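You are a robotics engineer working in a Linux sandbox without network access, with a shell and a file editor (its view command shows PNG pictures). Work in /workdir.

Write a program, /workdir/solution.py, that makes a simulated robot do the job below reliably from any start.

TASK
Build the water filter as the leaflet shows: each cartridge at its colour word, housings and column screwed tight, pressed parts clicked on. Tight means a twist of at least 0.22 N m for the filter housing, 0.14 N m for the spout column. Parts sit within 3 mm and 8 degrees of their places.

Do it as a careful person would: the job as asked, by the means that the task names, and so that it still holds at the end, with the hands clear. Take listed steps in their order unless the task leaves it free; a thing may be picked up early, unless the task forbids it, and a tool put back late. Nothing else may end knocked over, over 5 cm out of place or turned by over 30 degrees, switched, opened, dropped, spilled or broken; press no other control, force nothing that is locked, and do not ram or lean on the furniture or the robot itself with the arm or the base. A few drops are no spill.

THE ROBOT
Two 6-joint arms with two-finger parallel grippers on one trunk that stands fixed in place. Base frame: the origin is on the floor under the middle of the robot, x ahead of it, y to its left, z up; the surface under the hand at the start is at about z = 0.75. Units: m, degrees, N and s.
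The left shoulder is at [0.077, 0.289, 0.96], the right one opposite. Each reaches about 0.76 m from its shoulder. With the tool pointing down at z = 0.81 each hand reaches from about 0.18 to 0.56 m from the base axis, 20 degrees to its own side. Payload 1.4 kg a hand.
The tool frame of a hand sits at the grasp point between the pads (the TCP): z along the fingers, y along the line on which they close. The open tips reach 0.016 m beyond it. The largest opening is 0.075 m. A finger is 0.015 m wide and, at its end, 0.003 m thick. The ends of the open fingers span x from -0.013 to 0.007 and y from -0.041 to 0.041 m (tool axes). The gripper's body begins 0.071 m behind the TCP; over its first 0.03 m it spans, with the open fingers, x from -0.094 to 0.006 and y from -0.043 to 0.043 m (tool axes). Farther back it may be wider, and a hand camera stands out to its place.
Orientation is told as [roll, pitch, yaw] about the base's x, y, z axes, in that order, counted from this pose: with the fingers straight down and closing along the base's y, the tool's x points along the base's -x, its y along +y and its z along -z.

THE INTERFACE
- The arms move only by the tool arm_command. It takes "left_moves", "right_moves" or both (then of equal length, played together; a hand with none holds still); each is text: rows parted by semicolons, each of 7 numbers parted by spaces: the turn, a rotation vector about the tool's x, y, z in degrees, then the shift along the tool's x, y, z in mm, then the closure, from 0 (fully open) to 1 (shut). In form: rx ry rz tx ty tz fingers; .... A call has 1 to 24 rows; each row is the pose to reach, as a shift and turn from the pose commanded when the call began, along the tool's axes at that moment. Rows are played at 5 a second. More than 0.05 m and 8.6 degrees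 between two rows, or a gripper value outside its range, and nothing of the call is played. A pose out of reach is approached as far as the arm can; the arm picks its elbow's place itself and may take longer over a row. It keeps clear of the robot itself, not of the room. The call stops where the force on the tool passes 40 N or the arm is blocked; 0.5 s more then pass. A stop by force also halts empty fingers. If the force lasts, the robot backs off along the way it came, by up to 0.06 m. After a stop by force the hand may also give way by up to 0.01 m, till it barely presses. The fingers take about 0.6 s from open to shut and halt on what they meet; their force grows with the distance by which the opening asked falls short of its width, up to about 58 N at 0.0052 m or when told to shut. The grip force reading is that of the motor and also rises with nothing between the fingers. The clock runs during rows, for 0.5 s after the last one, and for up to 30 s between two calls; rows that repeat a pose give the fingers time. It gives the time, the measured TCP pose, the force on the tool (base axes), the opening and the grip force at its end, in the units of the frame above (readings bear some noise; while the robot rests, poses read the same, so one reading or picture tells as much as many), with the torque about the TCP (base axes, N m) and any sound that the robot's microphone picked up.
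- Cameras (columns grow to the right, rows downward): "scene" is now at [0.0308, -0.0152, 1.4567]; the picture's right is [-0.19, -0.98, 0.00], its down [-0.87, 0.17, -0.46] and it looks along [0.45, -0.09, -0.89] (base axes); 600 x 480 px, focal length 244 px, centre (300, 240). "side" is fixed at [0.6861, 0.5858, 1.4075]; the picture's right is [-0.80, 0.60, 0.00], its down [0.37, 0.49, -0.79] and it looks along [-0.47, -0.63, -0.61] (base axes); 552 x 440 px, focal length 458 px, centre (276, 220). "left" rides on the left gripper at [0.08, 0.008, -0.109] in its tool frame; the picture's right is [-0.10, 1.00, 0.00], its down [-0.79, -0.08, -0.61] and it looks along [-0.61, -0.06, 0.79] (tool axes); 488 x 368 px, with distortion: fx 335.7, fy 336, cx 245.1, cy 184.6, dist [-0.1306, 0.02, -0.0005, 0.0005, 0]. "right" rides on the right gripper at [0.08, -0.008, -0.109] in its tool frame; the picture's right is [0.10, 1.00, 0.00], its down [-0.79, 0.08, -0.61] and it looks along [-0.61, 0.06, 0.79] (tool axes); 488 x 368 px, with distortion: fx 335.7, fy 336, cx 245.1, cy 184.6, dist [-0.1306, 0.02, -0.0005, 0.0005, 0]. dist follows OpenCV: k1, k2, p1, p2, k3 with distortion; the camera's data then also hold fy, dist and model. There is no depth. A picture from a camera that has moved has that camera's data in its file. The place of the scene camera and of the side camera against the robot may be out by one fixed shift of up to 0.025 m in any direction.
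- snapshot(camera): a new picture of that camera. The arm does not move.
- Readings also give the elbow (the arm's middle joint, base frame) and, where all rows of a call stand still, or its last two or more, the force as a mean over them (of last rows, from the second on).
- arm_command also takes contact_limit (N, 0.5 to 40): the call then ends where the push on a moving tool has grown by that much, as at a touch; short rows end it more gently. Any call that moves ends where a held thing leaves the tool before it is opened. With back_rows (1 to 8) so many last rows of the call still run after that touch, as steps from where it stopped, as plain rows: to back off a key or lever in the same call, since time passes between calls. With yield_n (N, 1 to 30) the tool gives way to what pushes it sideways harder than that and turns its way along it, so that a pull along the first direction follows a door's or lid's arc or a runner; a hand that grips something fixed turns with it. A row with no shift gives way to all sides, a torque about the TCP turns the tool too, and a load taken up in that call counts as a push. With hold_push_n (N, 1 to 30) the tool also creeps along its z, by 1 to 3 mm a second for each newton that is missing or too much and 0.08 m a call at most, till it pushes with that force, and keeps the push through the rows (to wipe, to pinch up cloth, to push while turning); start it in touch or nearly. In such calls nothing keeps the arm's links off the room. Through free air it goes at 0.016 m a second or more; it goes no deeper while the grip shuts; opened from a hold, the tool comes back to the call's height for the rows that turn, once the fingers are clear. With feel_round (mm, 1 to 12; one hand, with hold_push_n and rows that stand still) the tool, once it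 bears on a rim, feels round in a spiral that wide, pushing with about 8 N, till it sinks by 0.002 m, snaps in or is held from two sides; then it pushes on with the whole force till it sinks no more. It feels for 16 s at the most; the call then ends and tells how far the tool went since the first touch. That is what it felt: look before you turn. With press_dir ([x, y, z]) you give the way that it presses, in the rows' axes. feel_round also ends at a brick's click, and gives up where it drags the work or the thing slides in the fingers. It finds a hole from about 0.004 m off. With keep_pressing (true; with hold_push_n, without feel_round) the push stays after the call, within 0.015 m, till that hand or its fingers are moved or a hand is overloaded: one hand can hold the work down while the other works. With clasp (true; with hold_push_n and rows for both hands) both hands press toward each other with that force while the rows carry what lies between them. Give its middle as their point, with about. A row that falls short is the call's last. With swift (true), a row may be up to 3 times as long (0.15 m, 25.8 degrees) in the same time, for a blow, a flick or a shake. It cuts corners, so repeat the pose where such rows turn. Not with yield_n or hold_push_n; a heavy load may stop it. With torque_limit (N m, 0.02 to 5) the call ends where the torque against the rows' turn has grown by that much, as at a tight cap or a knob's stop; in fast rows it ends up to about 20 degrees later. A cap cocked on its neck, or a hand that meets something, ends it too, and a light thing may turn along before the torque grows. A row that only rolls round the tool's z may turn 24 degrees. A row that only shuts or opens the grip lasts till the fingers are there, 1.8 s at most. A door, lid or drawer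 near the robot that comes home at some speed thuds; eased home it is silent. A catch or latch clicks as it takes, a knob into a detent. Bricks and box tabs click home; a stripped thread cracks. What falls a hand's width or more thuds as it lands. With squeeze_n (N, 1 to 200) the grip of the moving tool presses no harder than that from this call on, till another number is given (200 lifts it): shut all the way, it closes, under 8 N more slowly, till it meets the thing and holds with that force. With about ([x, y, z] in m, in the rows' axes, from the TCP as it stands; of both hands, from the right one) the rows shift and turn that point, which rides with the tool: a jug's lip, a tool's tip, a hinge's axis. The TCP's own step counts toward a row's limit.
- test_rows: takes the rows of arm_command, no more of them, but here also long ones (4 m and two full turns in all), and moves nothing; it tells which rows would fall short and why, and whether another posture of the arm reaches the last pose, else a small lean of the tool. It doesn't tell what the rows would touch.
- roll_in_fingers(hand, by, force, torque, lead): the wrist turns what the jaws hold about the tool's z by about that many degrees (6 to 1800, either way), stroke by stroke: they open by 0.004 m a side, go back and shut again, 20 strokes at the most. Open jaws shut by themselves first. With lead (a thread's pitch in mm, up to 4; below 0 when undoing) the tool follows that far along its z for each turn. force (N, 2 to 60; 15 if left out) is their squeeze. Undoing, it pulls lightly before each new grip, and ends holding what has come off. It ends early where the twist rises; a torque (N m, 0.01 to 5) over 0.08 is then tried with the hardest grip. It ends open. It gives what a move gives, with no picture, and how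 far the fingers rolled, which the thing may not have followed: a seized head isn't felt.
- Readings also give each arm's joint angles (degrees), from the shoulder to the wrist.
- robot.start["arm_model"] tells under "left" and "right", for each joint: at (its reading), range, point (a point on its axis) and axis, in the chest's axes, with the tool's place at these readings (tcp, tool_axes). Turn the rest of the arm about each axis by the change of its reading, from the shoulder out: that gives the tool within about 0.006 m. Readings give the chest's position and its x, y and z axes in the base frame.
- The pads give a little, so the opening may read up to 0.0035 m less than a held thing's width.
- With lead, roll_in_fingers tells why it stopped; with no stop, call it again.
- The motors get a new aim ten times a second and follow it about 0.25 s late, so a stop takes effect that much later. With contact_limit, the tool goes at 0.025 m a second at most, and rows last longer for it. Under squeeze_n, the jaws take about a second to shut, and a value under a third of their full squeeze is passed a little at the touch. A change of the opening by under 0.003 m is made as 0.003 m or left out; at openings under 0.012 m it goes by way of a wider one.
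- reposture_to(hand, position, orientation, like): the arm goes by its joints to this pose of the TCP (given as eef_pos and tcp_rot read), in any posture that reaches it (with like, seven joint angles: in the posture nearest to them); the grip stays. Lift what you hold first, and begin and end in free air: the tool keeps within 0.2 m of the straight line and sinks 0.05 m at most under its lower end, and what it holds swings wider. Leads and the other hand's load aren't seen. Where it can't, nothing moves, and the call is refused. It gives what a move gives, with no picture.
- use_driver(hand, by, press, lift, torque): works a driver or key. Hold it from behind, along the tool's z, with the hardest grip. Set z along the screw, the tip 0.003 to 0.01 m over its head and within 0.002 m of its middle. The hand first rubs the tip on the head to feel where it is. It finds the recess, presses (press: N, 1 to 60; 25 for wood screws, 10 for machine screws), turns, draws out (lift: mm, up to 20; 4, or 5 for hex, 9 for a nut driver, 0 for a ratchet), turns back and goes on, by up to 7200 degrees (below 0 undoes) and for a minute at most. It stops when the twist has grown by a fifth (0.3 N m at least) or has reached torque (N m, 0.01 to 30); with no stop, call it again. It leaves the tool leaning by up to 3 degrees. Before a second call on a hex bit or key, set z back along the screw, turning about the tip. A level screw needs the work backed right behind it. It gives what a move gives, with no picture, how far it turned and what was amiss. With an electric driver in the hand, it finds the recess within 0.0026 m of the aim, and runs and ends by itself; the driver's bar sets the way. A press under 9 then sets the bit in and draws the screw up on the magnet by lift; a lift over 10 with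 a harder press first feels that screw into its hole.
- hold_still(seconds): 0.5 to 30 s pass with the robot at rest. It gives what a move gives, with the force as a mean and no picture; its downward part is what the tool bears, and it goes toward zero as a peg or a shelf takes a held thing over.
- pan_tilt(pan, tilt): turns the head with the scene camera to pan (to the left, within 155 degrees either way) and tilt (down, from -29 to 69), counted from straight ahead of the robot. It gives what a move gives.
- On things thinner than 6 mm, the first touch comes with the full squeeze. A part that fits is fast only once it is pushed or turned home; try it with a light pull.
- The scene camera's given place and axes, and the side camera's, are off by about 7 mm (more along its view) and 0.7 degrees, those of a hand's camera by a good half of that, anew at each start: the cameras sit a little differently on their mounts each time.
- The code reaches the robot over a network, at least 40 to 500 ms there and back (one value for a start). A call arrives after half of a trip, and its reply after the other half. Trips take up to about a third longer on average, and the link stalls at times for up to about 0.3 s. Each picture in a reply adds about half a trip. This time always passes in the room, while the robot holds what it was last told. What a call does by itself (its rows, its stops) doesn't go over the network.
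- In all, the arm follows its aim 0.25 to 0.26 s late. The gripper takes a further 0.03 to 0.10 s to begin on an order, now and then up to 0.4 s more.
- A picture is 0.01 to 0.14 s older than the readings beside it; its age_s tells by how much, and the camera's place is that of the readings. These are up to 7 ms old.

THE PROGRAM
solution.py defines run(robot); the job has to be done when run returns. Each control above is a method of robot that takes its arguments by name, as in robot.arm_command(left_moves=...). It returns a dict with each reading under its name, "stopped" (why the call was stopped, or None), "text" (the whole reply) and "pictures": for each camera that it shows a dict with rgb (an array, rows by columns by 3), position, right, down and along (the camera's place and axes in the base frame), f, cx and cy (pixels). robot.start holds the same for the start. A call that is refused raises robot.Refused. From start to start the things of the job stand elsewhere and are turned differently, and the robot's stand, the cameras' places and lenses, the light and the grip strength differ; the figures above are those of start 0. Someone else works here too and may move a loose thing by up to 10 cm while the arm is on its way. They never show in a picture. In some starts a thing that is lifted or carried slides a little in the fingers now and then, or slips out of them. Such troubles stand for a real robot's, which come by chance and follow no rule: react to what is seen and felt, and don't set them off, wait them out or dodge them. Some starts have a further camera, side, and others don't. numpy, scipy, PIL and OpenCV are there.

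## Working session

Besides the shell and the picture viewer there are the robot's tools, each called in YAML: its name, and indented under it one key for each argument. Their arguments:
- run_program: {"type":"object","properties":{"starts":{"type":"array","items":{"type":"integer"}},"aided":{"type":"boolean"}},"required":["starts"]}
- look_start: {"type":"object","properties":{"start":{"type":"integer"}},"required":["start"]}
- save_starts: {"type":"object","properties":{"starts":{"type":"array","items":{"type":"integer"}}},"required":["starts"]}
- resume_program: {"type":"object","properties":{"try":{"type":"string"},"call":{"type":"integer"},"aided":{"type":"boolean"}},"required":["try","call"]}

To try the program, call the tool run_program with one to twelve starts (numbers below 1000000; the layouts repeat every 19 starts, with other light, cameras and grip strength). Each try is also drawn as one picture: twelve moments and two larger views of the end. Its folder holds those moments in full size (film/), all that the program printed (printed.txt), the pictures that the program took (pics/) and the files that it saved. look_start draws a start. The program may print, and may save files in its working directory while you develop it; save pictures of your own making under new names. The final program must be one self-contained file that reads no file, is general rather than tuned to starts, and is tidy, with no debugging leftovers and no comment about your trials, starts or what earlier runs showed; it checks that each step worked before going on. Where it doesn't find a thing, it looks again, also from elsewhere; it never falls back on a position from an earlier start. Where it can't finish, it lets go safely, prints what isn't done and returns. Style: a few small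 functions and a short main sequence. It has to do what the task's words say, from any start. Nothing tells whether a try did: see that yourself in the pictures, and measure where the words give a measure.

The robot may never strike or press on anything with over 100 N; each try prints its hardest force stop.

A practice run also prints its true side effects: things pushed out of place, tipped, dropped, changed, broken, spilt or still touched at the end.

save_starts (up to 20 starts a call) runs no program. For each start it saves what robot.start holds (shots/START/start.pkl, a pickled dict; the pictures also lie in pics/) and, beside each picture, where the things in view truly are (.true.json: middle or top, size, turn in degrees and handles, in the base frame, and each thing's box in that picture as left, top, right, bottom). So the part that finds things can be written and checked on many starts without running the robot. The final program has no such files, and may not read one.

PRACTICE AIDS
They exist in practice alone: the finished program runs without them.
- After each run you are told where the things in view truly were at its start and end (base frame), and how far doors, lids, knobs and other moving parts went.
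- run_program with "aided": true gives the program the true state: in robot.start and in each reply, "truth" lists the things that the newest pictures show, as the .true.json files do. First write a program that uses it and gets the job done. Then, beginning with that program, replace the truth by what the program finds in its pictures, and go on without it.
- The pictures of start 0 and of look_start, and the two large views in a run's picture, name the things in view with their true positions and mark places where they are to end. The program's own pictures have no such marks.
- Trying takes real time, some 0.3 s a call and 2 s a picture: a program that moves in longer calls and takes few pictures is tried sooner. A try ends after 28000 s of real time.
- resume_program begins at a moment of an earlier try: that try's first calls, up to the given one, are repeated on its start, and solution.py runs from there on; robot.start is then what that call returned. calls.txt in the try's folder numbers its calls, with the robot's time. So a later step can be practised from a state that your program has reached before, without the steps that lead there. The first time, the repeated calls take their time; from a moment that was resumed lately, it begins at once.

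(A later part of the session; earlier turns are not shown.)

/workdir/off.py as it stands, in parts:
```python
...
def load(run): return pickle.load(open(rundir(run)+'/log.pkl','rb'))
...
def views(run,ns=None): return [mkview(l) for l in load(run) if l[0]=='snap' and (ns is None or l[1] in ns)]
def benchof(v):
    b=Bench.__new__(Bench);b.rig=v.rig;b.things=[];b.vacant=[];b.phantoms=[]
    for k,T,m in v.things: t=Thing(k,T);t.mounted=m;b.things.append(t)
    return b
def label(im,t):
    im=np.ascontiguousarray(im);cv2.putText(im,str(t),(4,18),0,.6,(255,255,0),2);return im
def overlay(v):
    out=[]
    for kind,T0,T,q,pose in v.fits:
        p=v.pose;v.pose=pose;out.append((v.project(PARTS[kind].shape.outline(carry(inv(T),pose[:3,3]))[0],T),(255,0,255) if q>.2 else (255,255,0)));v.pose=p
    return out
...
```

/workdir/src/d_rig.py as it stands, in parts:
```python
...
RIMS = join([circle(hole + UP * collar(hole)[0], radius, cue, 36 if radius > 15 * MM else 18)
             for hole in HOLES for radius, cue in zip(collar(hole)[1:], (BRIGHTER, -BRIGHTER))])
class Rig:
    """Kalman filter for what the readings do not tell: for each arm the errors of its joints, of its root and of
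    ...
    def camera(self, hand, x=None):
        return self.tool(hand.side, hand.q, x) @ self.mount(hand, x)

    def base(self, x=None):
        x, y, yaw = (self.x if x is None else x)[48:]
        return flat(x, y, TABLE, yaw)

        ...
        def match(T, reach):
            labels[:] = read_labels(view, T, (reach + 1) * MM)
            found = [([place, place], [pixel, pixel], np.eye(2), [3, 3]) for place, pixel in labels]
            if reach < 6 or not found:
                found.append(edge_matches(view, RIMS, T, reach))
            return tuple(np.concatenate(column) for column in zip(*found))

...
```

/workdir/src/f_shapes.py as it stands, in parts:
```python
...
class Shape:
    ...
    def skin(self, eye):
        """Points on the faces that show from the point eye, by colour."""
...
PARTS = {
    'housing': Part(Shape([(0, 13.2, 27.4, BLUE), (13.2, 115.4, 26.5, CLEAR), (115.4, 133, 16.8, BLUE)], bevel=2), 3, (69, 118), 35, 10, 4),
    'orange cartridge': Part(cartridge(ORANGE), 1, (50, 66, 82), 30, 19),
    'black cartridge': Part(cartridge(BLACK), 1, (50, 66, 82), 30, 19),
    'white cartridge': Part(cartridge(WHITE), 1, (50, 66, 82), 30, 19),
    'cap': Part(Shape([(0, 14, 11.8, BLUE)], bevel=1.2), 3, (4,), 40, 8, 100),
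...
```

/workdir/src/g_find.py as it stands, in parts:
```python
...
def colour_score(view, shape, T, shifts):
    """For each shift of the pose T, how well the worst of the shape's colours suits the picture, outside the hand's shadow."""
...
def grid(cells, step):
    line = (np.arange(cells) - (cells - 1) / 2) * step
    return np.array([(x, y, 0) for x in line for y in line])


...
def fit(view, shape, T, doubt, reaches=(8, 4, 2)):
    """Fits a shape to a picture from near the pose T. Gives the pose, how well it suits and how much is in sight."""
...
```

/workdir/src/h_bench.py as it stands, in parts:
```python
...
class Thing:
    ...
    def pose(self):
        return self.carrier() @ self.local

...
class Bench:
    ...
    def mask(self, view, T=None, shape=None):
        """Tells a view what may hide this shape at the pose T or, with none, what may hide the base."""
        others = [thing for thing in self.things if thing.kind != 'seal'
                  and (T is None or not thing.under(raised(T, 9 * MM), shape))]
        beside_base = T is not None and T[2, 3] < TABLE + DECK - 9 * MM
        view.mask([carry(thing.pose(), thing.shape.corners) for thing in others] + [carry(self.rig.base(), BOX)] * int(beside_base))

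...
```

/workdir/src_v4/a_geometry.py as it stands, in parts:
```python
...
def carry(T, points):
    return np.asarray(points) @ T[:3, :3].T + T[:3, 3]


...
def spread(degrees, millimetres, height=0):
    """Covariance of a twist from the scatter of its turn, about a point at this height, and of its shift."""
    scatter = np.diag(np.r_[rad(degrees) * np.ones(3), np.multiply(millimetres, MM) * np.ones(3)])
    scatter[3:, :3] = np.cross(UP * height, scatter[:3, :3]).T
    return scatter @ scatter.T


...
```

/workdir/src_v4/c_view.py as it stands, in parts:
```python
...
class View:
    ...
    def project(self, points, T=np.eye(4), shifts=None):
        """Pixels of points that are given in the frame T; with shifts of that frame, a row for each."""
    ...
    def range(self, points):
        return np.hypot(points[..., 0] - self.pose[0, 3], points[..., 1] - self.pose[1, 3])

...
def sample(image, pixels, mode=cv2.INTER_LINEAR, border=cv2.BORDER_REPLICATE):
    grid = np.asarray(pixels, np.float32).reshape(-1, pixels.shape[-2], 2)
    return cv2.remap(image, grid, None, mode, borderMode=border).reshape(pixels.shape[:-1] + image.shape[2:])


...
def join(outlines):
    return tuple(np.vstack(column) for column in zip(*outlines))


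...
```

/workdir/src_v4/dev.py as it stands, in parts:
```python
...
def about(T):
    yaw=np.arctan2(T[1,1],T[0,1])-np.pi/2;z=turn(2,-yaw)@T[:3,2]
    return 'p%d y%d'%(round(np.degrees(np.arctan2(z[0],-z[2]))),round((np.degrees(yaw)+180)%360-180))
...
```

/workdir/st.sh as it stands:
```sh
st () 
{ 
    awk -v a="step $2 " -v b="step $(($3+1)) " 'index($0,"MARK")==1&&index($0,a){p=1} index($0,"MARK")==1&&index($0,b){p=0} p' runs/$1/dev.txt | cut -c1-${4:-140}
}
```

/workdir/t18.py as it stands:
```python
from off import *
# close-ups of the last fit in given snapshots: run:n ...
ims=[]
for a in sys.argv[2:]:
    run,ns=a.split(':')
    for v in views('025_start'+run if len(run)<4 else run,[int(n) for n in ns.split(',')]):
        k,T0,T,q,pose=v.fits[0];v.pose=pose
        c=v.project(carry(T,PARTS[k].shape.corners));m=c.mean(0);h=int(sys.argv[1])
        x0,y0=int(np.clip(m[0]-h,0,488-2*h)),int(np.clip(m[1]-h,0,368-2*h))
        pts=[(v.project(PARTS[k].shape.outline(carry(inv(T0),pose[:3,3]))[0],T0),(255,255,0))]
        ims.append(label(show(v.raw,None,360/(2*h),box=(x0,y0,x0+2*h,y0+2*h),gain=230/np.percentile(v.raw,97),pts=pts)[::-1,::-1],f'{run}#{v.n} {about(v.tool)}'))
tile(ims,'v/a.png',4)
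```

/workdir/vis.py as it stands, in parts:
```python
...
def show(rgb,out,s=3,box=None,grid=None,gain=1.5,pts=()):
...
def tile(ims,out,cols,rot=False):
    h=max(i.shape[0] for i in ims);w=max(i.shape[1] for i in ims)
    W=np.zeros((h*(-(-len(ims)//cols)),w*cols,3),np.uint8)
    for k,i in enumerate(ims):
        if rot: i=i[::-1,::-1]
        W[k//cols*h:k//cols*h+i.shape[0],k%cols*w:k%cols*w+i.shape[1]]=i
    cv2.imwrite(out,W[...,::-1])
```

View /workdir/runs/025_start100/film.png

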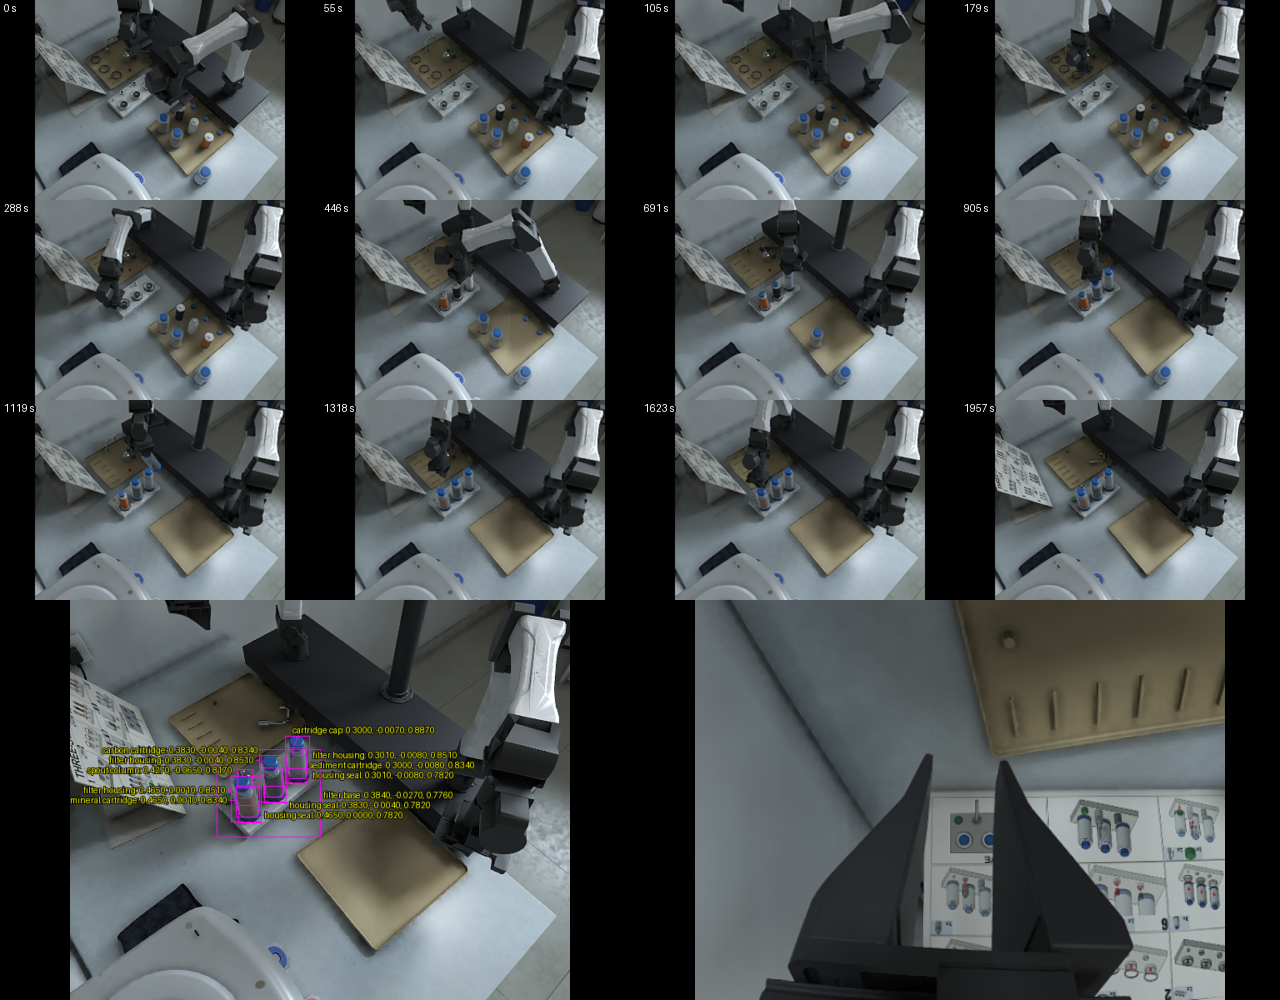

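```bash
cd /workdir && python3 - <<'EOF'
import glob,json,cv2,numpy as np
from vis import tile
ims=[]
for s in range(19):
    f=f'shots/{s}/pics/000_side.png'
    if not glob.glob(f): continue
    im=cv2.imread(f)[...,::-1].copy();c=json.load(open(f.replace('.png','.json')))
    b=[t for g in glob.glob(f'shots/{s}/pics/*.true.json') for t in json.load(open(g))['things'] if t['name']=='filter base'][0]
    def pr(P):
        P=np.array(P)-c['position'];z=P@c['along'];return np.c_[P@c['right']/z*c['f']+c['cx'],P@c['down']/z*c['f']+c['cy']]
    bx,by=b['centre'][:2]
    im=np.clip(im*(200/np.percentile(im,97)),0,255).astype(np.uint8)
    for dx in (.1,.2,.3):
        cv2.polylines(im,[pr([(bx+dx,by+.1,.75),(bx+dx,by-.5,.75)]).astype(np.int32)],0,(255,0,0),1)
    for dy in (0,-.1,-.2,-.3,-.4):
        cv2.polylines(im,[pr([(bx+.1,by+dy,.75),(bx+.3,by+dy,.75)]).astype(np.int32)],0,(255,0,0),1)
    cv2.putText(im,f'{s} {bx} {by} {b["yaw"]}',(4,18),0,.6,(255,255,0),2);ims.append(cv2.resize(im,None,fx=.72,fy=.72))
print(len(ims));tile(ims[:16],'v/a.png',4)
EOF
```

```text
19
```

View /workdir/v/a.png

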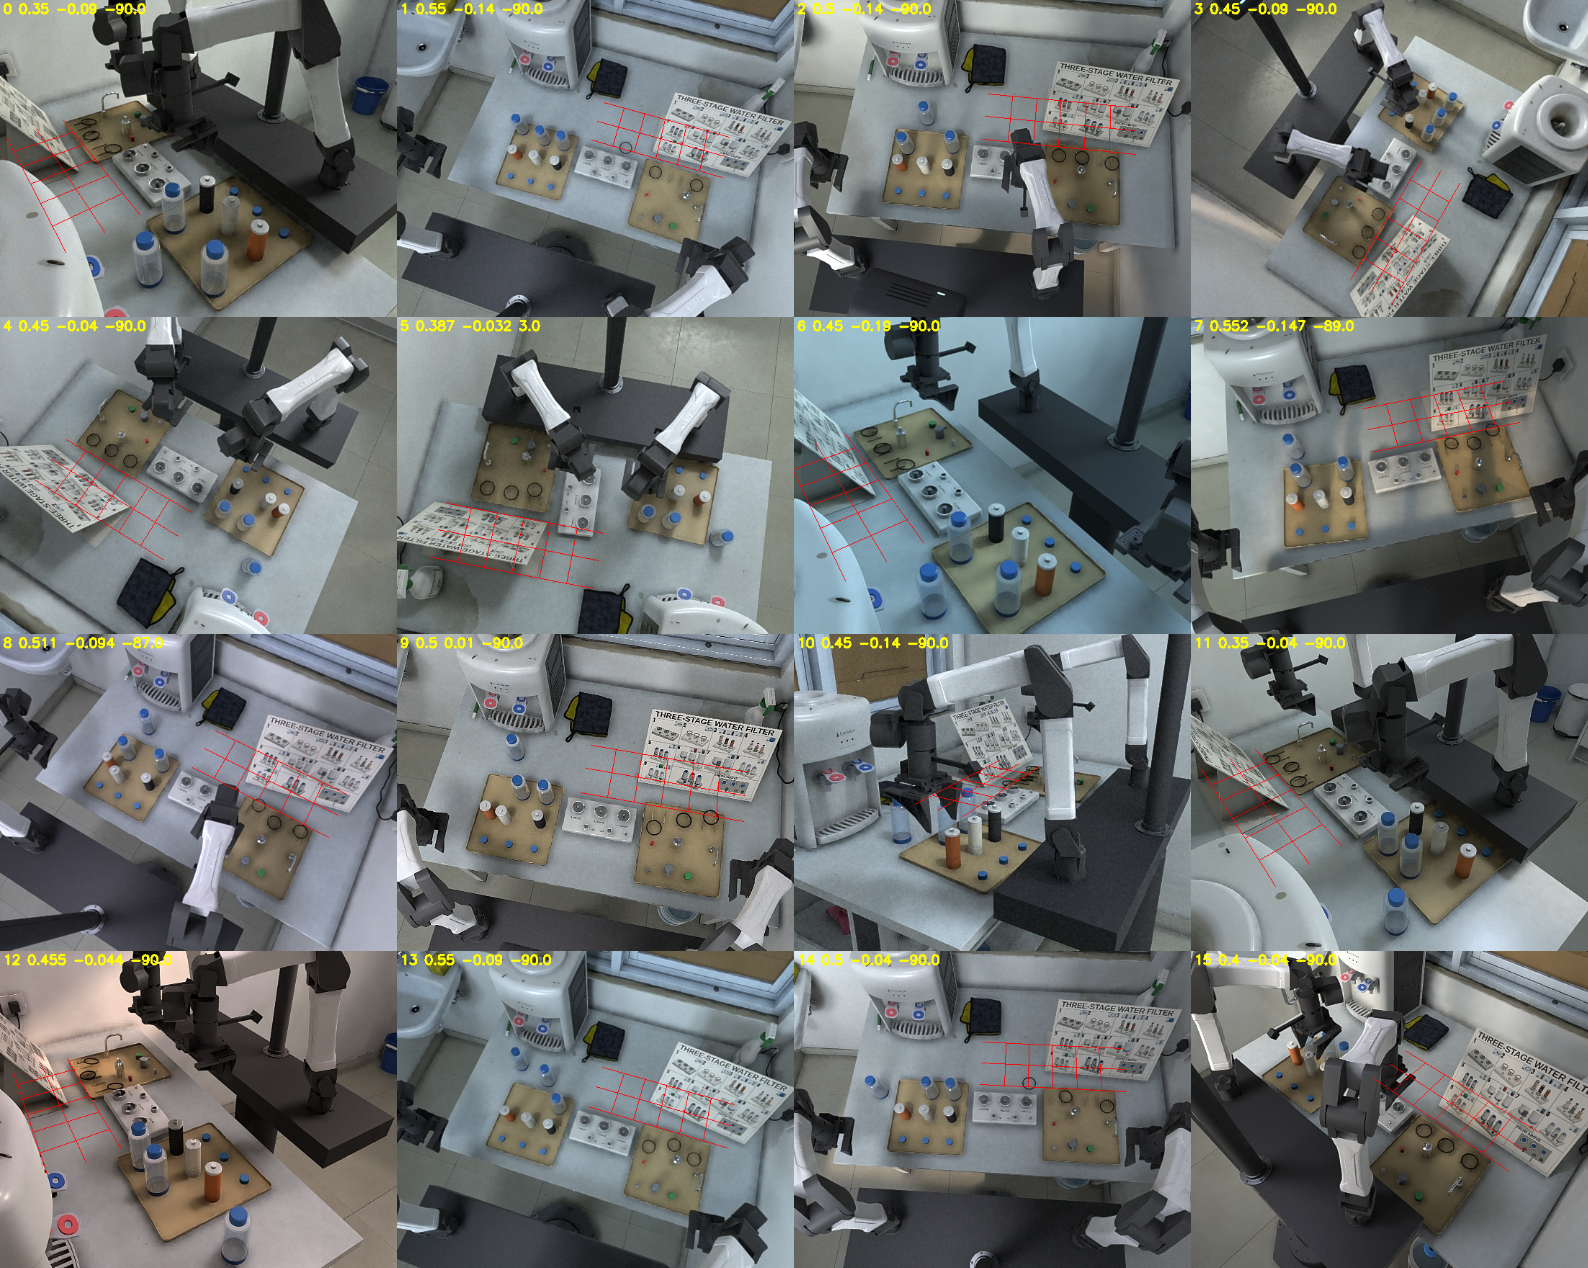

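```bash
cd /workdir && python3 - <<'EOF'
import json,numpy as np
np.set_printoptions(precision=3,suppress=True)
def go(s,o,b,pts):
    c=json.load(open(f'shots/{s}/pics/000_side.json'));E=np.array(c['position'])
    def ray(p):
        u,v=(np.array(p)-o)/.72;return np.array(c['along'])+np.array(c['right'])*(u-c['cx'])/c['f']+np.array(c['down'])*(v-c['cy'])/c['f']
    for foot,top in pts:
        r=ray(foot);F=E+r*(.752-E[2])/r[2];r=ray(top);T=E+r*(F[1]-E[1])/r[1]
        print(s,F-[*b,0],T-[*b,0])
go(8,(0,634),(.511,-.094),[((246,783),(265,715)),((353,817),(391,741))])
go(1,(397,0),(.55,-.14),[((656,146),(675,93)),((752,178),(795,124))])
go(13,(397,951),(.55,-.09),[((651,1104),(679,1045)),((750,1147),(793,1085))])
go(9,(397,634),(.5,.01),[((639,790),(645,710)),((755,802),(784,714))])
go(4,(0,317),(.45,-.04),[((130,513),(92,533))])
go(5,(397,317),(.387,-.032),[((549,521),(530,565))])
EOF
```

```text
8 [ 0.145 -0.125  0.752] [-0.001 -0.125  1.41 ]
8 [ 0.222 -0.554  0.752] [ 0.558 -0.554  0.832]
1 [ 0.158 -0.188  0.752] [ 0.334 -0.188  0.928]
1 [ 0.136 -0.624  0.752] [ 0.289 -0.624  1.002]
13 [ 0.193 -0.153  0.752] [ 0.238 -0.153  1.152]
13 [ 0.132 -0.588  0.752] [ 0.309 -0.588  0.997]
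9 [ 0.149 -0.11   0.752] [ 1.599 -0.11  -0.91 ]
9 [ 0.181 -0.536  0.752] [ 0.409 -0.536  0.991]
4 [ 0.22  -0.102  0.752] [ 0.329 -0.102  0.964]
5 [ 0.094 -0.108  0.752] [ 0.254 -0.108  0.967]
```

```bash
cd /workdir && . ./st.sh; st 025_start100 18 18 150 | grep -v "push \|base True" | tail -n +10 | head -50; cat > t28.py <<'EOF'
from off import *
# whole views with fits and the base's rims
ims=[]
for a in sys.argv[2:]:
    run,ns=a.split(':')
    for v in views('025_start'+run if len(run)<4 else run,[int(n) for n in ns.split(',')]):
        L=load('025_start'+run if len(run)<4 else run);nx=[l for l in L if l[0]=='snap' and l[1]>v.n][0]
        rig=Rig();rig.x=nx[3]['x'];pts=overlay(v);v.pose=rig.camera(v.hand)
        pts+=[(v.project(RIMS[0],rig.base()),(0,255,0))]
        ims.append(label(show(v.raw,None,float(sys.argv[1]),box=(120,40,370,330),gain=230/np.percentile(v.raw,97),pts=pts)[::-1,::-1],f'{run}#{v.n} {about(v.tool)}'))
tile(ims,'v/a.png',min(4,len(ims)))
EOF
python3 t28.py 2 100:701,738,901
```

```text
    #901 fit column  q 0.44 seen 0.53 [-0.2  0.1  0. ] [ 0.2 -1.8 -0.4] z 779.6
     peck tries 3 miss [0.9 0.5] depth 4.6
    eased [-0.1  0.1 -0.3 -0.2  0.2  8.7]
  MISHAP the spout did not click
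    #923 fit spout held q 0.58 seen 0.70 [0.1 0.8 0. ] [ 0.   1.2 -0.7] z 864.3
    #923 fit spout held q 0.60 seen 0.70 [0.1 2.9 0.3] [ 0.1 -0.2  1.5] z 866.5
    #923 fit column  q 0.46 seen 0.49 [-0.   0.2 -0. ] [ 0.1 -1.8 -0.4] z 779.6
     peck tries 3 miss [1.  0.3] depth 5.3
    eased [-0.2  0.1 -0.3  0.4 -0.1  8.2]
  MISHAP the spout did not click
    #945 fit spout held q 0.61 seen 0.70 [-0.   0.5  0. ] [-0.   0.9 -0.7] z 868.3
    #945 fit spout held q 0.58 seen 0.70 [0.  1.2 0.3] [0.  0.2 0.4] z 869.4
    #945 fit column  q 0.39 seen 0.44 [-0.2  0.1  0. ] [ 0.1 -1.3 -0.2] z 779.8
     peck tries 2 miss [0.5 0.2] depth 6.1
    eased [-0.3  0.2 -0.3 -0.3 -0.6  6.9]
  MISHAP the spout did not click
    #966 fit spout held q 0.59 seen 0.70 [-0.2  0.4 -0.1] [-0.1 -0.1  0.5] z 864.6
    #966 fit spout held q 0.65 seen 0.70 [-0.2  0.8  0.1] [-0.1 -0.4  1. ] z 865.1
    #966 fit column  q 0.42 seen 0.43 [ 0.   0.1 -0. ] [ 0.1 -2.1 -0.3] z 779.7
     peck tries 2 miss [-0.1 -0.4] depth 5.8
    eased [-0.4  0.1 -0.1  0.3 -1.3  7.5]
  MISHAP the spout did not click
    #987 fit spout held q 0.58 seen 0.70 [0.  0.5 0.2] [-0.   0.4  0.1] z 865.5
    #987 fit spout held q 0.55 seen 0.70 [0.2 1.3 0.4] [0.  0.  0.9] z 866.2
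    #987 fit column  q 0.37 seen 0.40 [-0.1  0.1  0. ] [ 0.  -2.  -0.4] z 779.6
     peck tries 2 miss [ 0.1 -0.1] depth 5.6
    eased [-0.3 -0.3 -0.2  0.9 -0.5  7.6]
  MISHAP the spout did not click
    #1008 fit spout held q 0.58 seen 0.70 [-0.1  0.2  0. ] [-0.  -0.3  0.6] z 863.6
    #1008 fit spout held q 0.56 seen 0.70 [0.  2.2 0.3] [ 0.  -1.8  3.1] z 866.1
    #1008 fit column  q 0.42 seen 0.47 [-0.1  0.2  0. ] [ 0.1 -1.7 -0.4] z 779.6
     peck tries 4 miss [ 0.3 -0.1] depth 5.1
    eased [-0.4 -0.2 -0.1  0.4 -1.2  8.1]
  MISHAP the spout did not click
    #1030 fit spout held q 0.54 seen 0.70 [ 0.4 -0.1  0.4] [ 0.3  0.1 -0.4] z 772.8
    #1030 fit spout held q 0.54 seen 0.70 [0.9 0.6 0.9] [ 1.2 -0.2 -1. ] z 772.2
   put down [-0.1  0.1 -0.2 -1.   0.1 -3. ]
END 1038 t=1957 cpu 159
```

View /workdir/v/a.png

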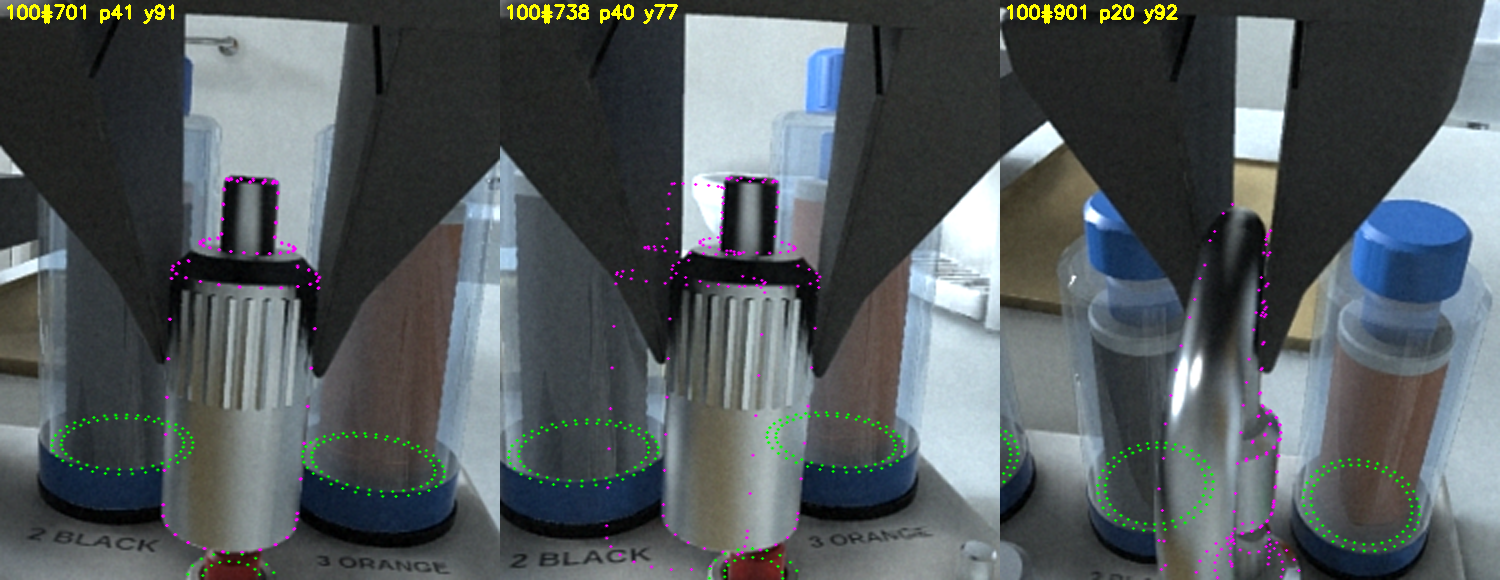

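```bash
cd /workdir && python3 - <<'EOF'
import glob,re,collections
out=collections.defaultdict(list)
for f in sorted(glob.glob('runs/02[2-5]_*/dev.txt')):
    kind=None;run=f.split('/')[1].replace('_start','/')
    for l in open(f):
        m=re.match(r'MARK .* step \d+ (.*) cpu',l)
        if m: kind=m[1].split()[-1];out[kind].append(run+':');continue
        if not kind: continue
        m=re.search(r'peck tries .* depth (\S+)',l)
        if m: out[kind][-1]+=' '+m[1]
        m=re.search(r'push (3|9|7|8) \[0, 0\] (\S+) (snap)?',l)
        if m: out[kind][-1]+=' (%sN %s%s)'%(m[1],m[2],'!' if m[3] else '')
        m=re.search(r'(pushed|eased) \[(.*)\]',l)
        if m: out[kind][-1]+=' [%s]'%m[2].split()[-1]
        m=re.search(r'thread height (\S+) lift (\S+)',l)
        if m: out[kind][-1]+=' [%s %s]'%(m[1],m[2])
        if 'MISHAP' in l: out[kind][-1]+=' M'
for k,v in out.items():
    if k!='seal': print(k.upper(),' | '.join(x[4:] for x in v if not x.endswith(':')))
EOF
```

```text
CARTRIDGE 4: 10.5 [-0.8] | 4: 9.5 [-1.1] | 4: 9.5 [-1.8] | 100: 8.1 [-1.2] | 100: 8.7 [-1.5] | 100: 5.9 [-0.7] | 102: 6.9 [-0.2] | 102: 7.8 [-1.2] | 102: M M 3.6 3.9 2.7 3.4 3.7 8.0 [-2.6] | 106: 5.8 [-1.3] | 106: 4.2 9.1 [-1.2] | 106: M 9.7 [-1.1] | 107: 1.1 3.8 0.2 5.8 [-0.8] | 107: -4.2 -4.0 -4.0 -4.1 -3.9 -4.1 -4.1 M -3.4 -3.6 -3.2 -3.1 -3.0 -3.4 -3.2 M -2.1 -2.1 -2.0 -1.8 -1.5 -2.1 1.0 M 6.5 [-1.1] | 111: 9.4 [-2.2] | 111: 4.6 [-0.2] | 111: 7.9 [-0.] | 97: 4.5 [-1.] | 97: 5.9 [-1.] | 97: 6.8 [-1.6]
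CAP 4: 8.2 [-1.8] | 4: 2.8 7.2 [-2.6] | 4: 2.5 9.4 [-2.9] | 100: 5.8 [-2.8] | 100: 2.7 5.2 [-0.2] | 100: 7.0 [0.5] | 102: 5.8 [-2.1] | 102: 7.2 [-0.7] | 102: 0.7 0.2 0.0 4.5 [-0.9] | 106: M M M M M M | 111: 8.2 [0.2] | 111: 0.4 -0.4 0.8 0.5 1.1 -0.2 6.8 [0.3] | 111: 3.1 4.2 3.0 3.5 2.6 4.3 [-2.9] | 97: 2.5 3.5 2.5 2.2 2.3 2.8 2.4 M 2.8 3.0 1.8 1.7 1.6 2.6 1.5 M 6.4 [-1.9] | 97: -0.4 -1.0 6.2 [1.] | 97: 9.8 [-1.7]
HOUSING 4: -2.6 [12.3 1.5] | 4: 0.1 [9.9 -0.2] | 4: 1.2 [8.7 1.4] | 38: 0.7 [8.7 -0.7] | 45: 0.6 [8.9 19.0] 0.2 [9.2 15.1] 0.6 [9.0 13.5] 1.1 [8.6 14.0] 0.3 [9.2 15.6] 0.4 [9.4 8.8] 0.6 [9.1 16.0] M 1.6 [7.7 18.0] -0.5 [10.4 15.5] -0.5 [10.0 17.4] -0.1 [10.0 14.9] -0.9 [10.3 19.1] -0.7 [10.4 17.9] -0.7 [10.4 17.5] M 1.1 [8.7 0.7] | 100: 1.2 [8.9 4.6] | 100: 1.3 [8.7 7.6] 1.4 [8.0 0.6] | 100: M M -1.7 [11.8 3.0] | 102: M -1.6 [11.3 2.0] | 102: 4.3 [4.0 1.6] M | 102: -3.4 -3.0 [12.4 3.4] M M M M M M | 111: 0.7 [9.0 2.7] | 111: M M -4.8 -4.6 -4.2 -2.3 [12.3 1.7] | 111: M M M M | 97: -0.5 [10.5 0.0] | 97: -0.1 [9.5 8.7] 1.6 [7.2 3.4] | 97: -3.9 -3.8 -2.3 [12.3 2.7]
STRAINER 4: 4.7 [3.2] | 100: 7.2 [2.1] | 97: 5.9 [2.5]
LIMITER 4: 5.9 [2.3] | 100: 2.3 5.1 [1.1] | 97: 6.6 [1.6]
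ELBOW 4: 6.2 [0.6] | 100: 7.0 (3N 0.7) (8N -0.8) [-0.9] | 97: 5.5 (3N 2.6) (8N 0.1) [1.]
COLUMN 4: 1.3 6.7 [4.1 1.2] | 38: 2.0 6.0 [3.5 0.3] | 45: 2.2 7.3 [3.3 1.8] | 58: 3.9 [7.1 0.2] | 61: M M M M M | 65: 5.2 [5.9 0.7] | 66: 0.8 6.7 [4.2 1.5] | 68: 6.8 [4.5 1.1] | 100: 0.9 1.1 1.2 1.2 1.0 1.6 1.0 M 1.1 1.3 1.3 1.3 3.1 1.9 1.1 M 2.1 4.7 [4.1 2.0] | 97: 2.6 1.4 1.5 1.6 1.5 6.0 [4.3 1.5]
KNOB 4: 4.0 -0.2 4.9 [1.1] M -2.7 -4.6 -3.4 M 3.4 -0.2 2.9 -0.3 0.1 -1.9 -2.4 M -3.5 -5.9 -3.2 -5.9 -5.4 -0.8 M -3.6 -4.6 -2.7 1.1 0.6 1.1 4.6 [12.5] M M | 38: 6.0 [0.8] M -1.6 -1.5 4.0 -1.6 -1.6 -1.5 2.9 M -1.9 -1.9 4.7 [-0.4] M -1.9 -1.8 -0.7 -1.2 -1.4 -0.3 3.2 M -2.2 -1.9 -2.1 -1.8 -1.9 -1.8 -1.8 M -1.4 -1.5 -0.5 -1.5 -1.3 -1.3 6.4 [-0.3] | 45: -2.0 -2.1 4.4 [0.3] | 58: -2.6 -2.6 7.5 (3N 1.8) (9N 0.7) [1.] | 65: 7.6 (3N 1.6) (9N 1.4) [1.] | 66: -0.4 -2.3 6.7 (3N 1.1) (9N 0.0) [0.6] | 100: -1.8 5.2 (3N 1.4) (9N -1.1) [-2.6] | 97: 5.2 (3N 1.7) (9N 0.5) [0.4]
SPOUT 38: 10.5 [-1.9] M 0.5 0.5 0.7 0.6 0.6 0.5 9.5 [-2.2] M M M M M | 45: 0.5 5.4 [-1.5] | 58: 7.9 (3N -1.4!) [-0.7] | 65: 0.9 7.8 (3N -2.3!) [-2.1] | 66: 7.4 (3N -1.3) (7N -2.4) [-1.8] | 100: 4.6 (3N 8.2) (7N 7.5) [8.7] M 5.3 (3N 7.5) (7N 7.2) [8.2] M 6.1 (3N 6.3) (7N 5.6) [6.9] M 5.8 (3N 7.3) (7N 6.6) [7.5] M 5.6 (3N 7.0) (7N 6.4) [7.6] M 5.1 (3N 7.6) (7N 7.0) [8.1] M | 97: 5.8 (3N -2.2) (7N -6.6) [-6.1]
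```

```bash
cd /workdir && cat > t29.py <<'EOF'
from off import *
ims=[]
for run,ns,dx in (('025_start106',[252,254,259],-.015),('025_start100',[203,204,205,206,207,208,245,246,247],.010)):
    for v in views(run,ns):
        pts=overlay(v)
        for x,c in ((.14,(255,0,0)),(.15,(0,255,0)),(.16,(0,128,255))): pts.append((v.project(np.array([(x+dx,y,.845) for y in np.arange(0,.5,.004)])),c))
        ims.append(label(show(v.raw,None,.8,gain=260/np.percentile(v.raw,97),pts=pts)[::-1,::-1],f'#{v.n} {about(v.tool)} {(v.pose[:3,3]*1000).round().astype(int)}'))
tile(ims[:8],'v/a.png',4)
EOF
python3 t29.py;  . ./st.sh; st 025_start100 7 8 150 | grep -v "push \|base True\|peck" | head -40
```

```text
MARK 200 t=411 step 7 cap cpu 52
  plan cap [207. 214. 754.] 3.0 left direct p-10 y-30 p-10 y-142 level 4
    #202 fit cap  q 0.39 seen 1.00 [-0. -0.  0.] [-1.   1.8 -0.4] z 753.3
    #205 fit cap  q 0.19 seen 1.00 [-0.1 -0.  -0. ] [ 0.1  0.1 -0.9] z 752.8
   at grasp [-0.  -0.1 -0.6  0.2  0.2  0.4]
   width 21.8 of 23.6
   lag -1.1
    #210 fit cap held q 0.28 seen 0.50 [ 0.  -0.2 -0. ] [-0.4 -0.2 -0.2] z 898.3
    #210 fit cap held q 0.39 seen 0.49 [4.7 3.9 0.1] [-0.2 -0.3 -0.4] z 898.1
    #210 fit white car  q 0.55 seen 0.65 [0.2 0.1 0. ] [-0.3 -0.2  0.4] z 780.4
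    #213 fit cap held q 0.59 seen 0.51 [ 0.3  0.2 -0. ] [ 0.9 -0.2 -2.2] z 896.8
    #213 fit cap held q 0.59 seen 0.50 [ 1.2  0.4 -0.3] [ 0.7 -0.  -2.1] z 896.8
    #213 fit white car  q 0.55 seen 0.65 [-0.  -0.2  0. ] [1.6 0.1 0.2] z 780.2
    lowered [ 0.1  0.1 -0.   0.4 -0.3 -1. ]
    pushed [ 0.2  0.2 -0.  -0.6 -0.3 -2.8]
    #221 fit cap  q 0.60 seen 1.00 [ 0.5  0.  -0. ] [ 0.8  0.5 -1. ] z 879.0
MARK 221 t=448 step 8 cap cpu 54
  plan cap [222. 397. 754.] 0.6 left direct p10 y-29 p10 y-43 level 4
    #223 fit cap  q 0.01 seen 0.75 [-0.1 -0.  -0. ] [-3.  -1.3  0.3] z 754.0
   #224 457s   {'left hand out of reach, approached as far as the arm can': "row 14 (row 14: the arm would meet the robot's body; short by 0.004 m and
    #225 fit cap  q 0.06 seen 1.00 [-0.  0.  0.] [16.9  3.7  0.3] z 754.0
   #226 458s   {'left hand out of reach, approached as far as the arm can': "row 1 (row 1: the arm would meet the robot's body; short by 0.005 m and 3
    #227 fit cap  q 0.05 seen 1.00 [-0.  0.  0.] [-2.7 -1.4 -0.3] z 753.4
    #229 fit cap  q 0.16 seen 1.00 [-0. -0. -0.] [-2.5 -2.2  0.1] z 753.8
  NOT THERE
   #230 464s   {'left hand out of reach, approached as far as the arm can': "row 8 (row 8: the arm would meet the robot's body; short by 0.007 m and 5
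   #232 465s   {'left hand out of reach, approached as far as the arm can': "row 2 (row 2: the arm would meet the robot's body; short by 0.003 m and 3
  MISSING cap 0.11 [221.  396.  753.7]
  plan cap [216. 308. 754.] 7.1 left direct p0 y-27 p0 y47 level 4
    #241 fit cap  q 0.06 seen 1.00 [-0.  0.  0.] [-2.2 -1.8 -1.1] z 752.6
   ROUTE margin -4.4 [array([0.2, 0.3, 0.9]), array([0.2, 0.3, 0.9]), array([0.2, 0.3, 0.9])]
   #242 483s   {'left hand out of reach, approached as far as the arm can': "row 10 (row 10: the arm would meet the robot's body; short by 0.003 m and
    #243 fit cap  q 0.40 seen 1.00 [-0.1 -0.   0. ] [-1.8 -1.1 -0.7] z 753.0
   ROUTE margin -1.0 [array([0.2, 0.3, 0.9]), array([0.2, 0.3, 0.8])]
    #247 fit cap  q 0.00 seen 0.61 [-0.  0. -0.] [ 1.2 -0.7 -0.1] z 753.6
   at grasp [ 0.   0.3  0.1  1.1 -0.6  0.3]
   width 21.8 of 23.6
   lag -2.2
   ROUTE margin -5.0 [array([0.2, 0.3, 1. ]), array([ 0.4, -0. ,  1. ]), array([ 0.4, -0. ,  0.9])]
    #252 fit cap held q 0.27 seen 0.45 [ 0.1 -0.2 -0. ] [ 0.3 -0.2 -0.7] z 897.7
```

View /workdir/v/a.png

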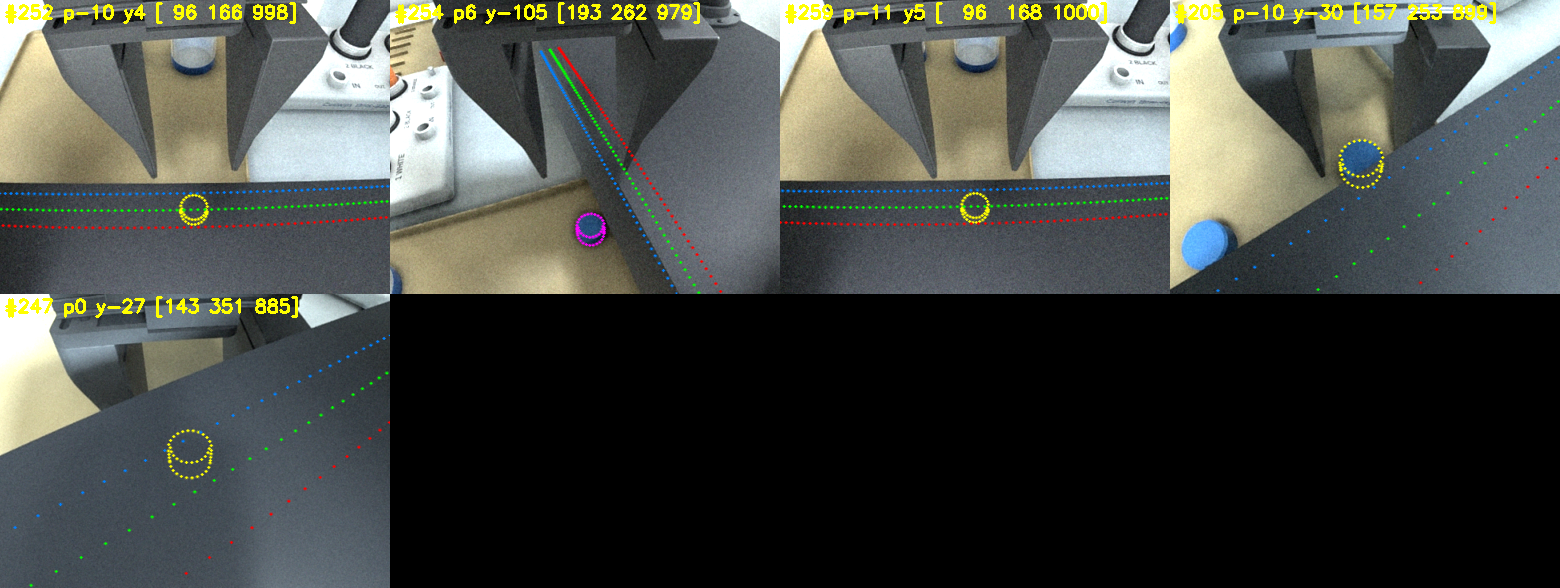

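```bash
cd /workdir && python3 t18.py 60 100:223,225,227,229,241,243; python3 - <<'EOF'
from off import *
import off
for v in views('025_start100',[205,223,225,227,229,241,243]):
    k,T0,T,q,pose=v.fits[0];v.pose=pose;sh=PARTS[k].shape;benchof(v).mask(v,T,sh)
    X,q2,s=fit(v,sh,T,spread((.3,.3,.01),(5,5,1.8)));c=colour_score(v,sh,X,grid(1,0))[0]
    px=v.project(sh.skin(carry(inv(X),pose[:3,3]))[0][0],X)
    print(v.n,'old %.2f new %.2f colour %.2f'%(q,q2,c),[np.median(sample(m,px[None])).round(2) for m in v.maps['chroma']],np.median(sample(v.rgb,px[None])[0],0).round())
EOF
```

```text
205 old 0.19 new 0.22 colour 0.43 [np.float32(-0.08), np.float32(-0.1), np.float32(0.34)] [27. 40. 50.]
223 old 0.01 new 0.01 colour 0.03 [np.float32(-0.01), np.float32(-0.0), np.float32(0.29)] [51. 59. 63.]
225 old 0.06 new 0.01 colour 0.09 [np.float32(0.04), np.float32(0.05), np.float32(0.39)] [76. 81. 78.]
227 old 0.05 new 0.05 colour 0.14 [np.float32(-0.01), np.float32(-0.01), np.float32(0.23)] [36. 42. 47.]
229 old 0.16 new 0.15 colour 0.34 [np.float32(-0.06), np.float32(-0.08), np.float32(0.31)] [41. 61. 82.]
241 old 0.06 new 0.07 colour 0.18 [np.float32(0.0), np.float32(-0.04), np.float32(0.34)] [34. 38. 44.]
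243 old 0.40 new 0.34 colour 0.55 [np.float32(-0.12), np.float32(-0.14), np.float32(0.22)] [18. 36. 53.]
```

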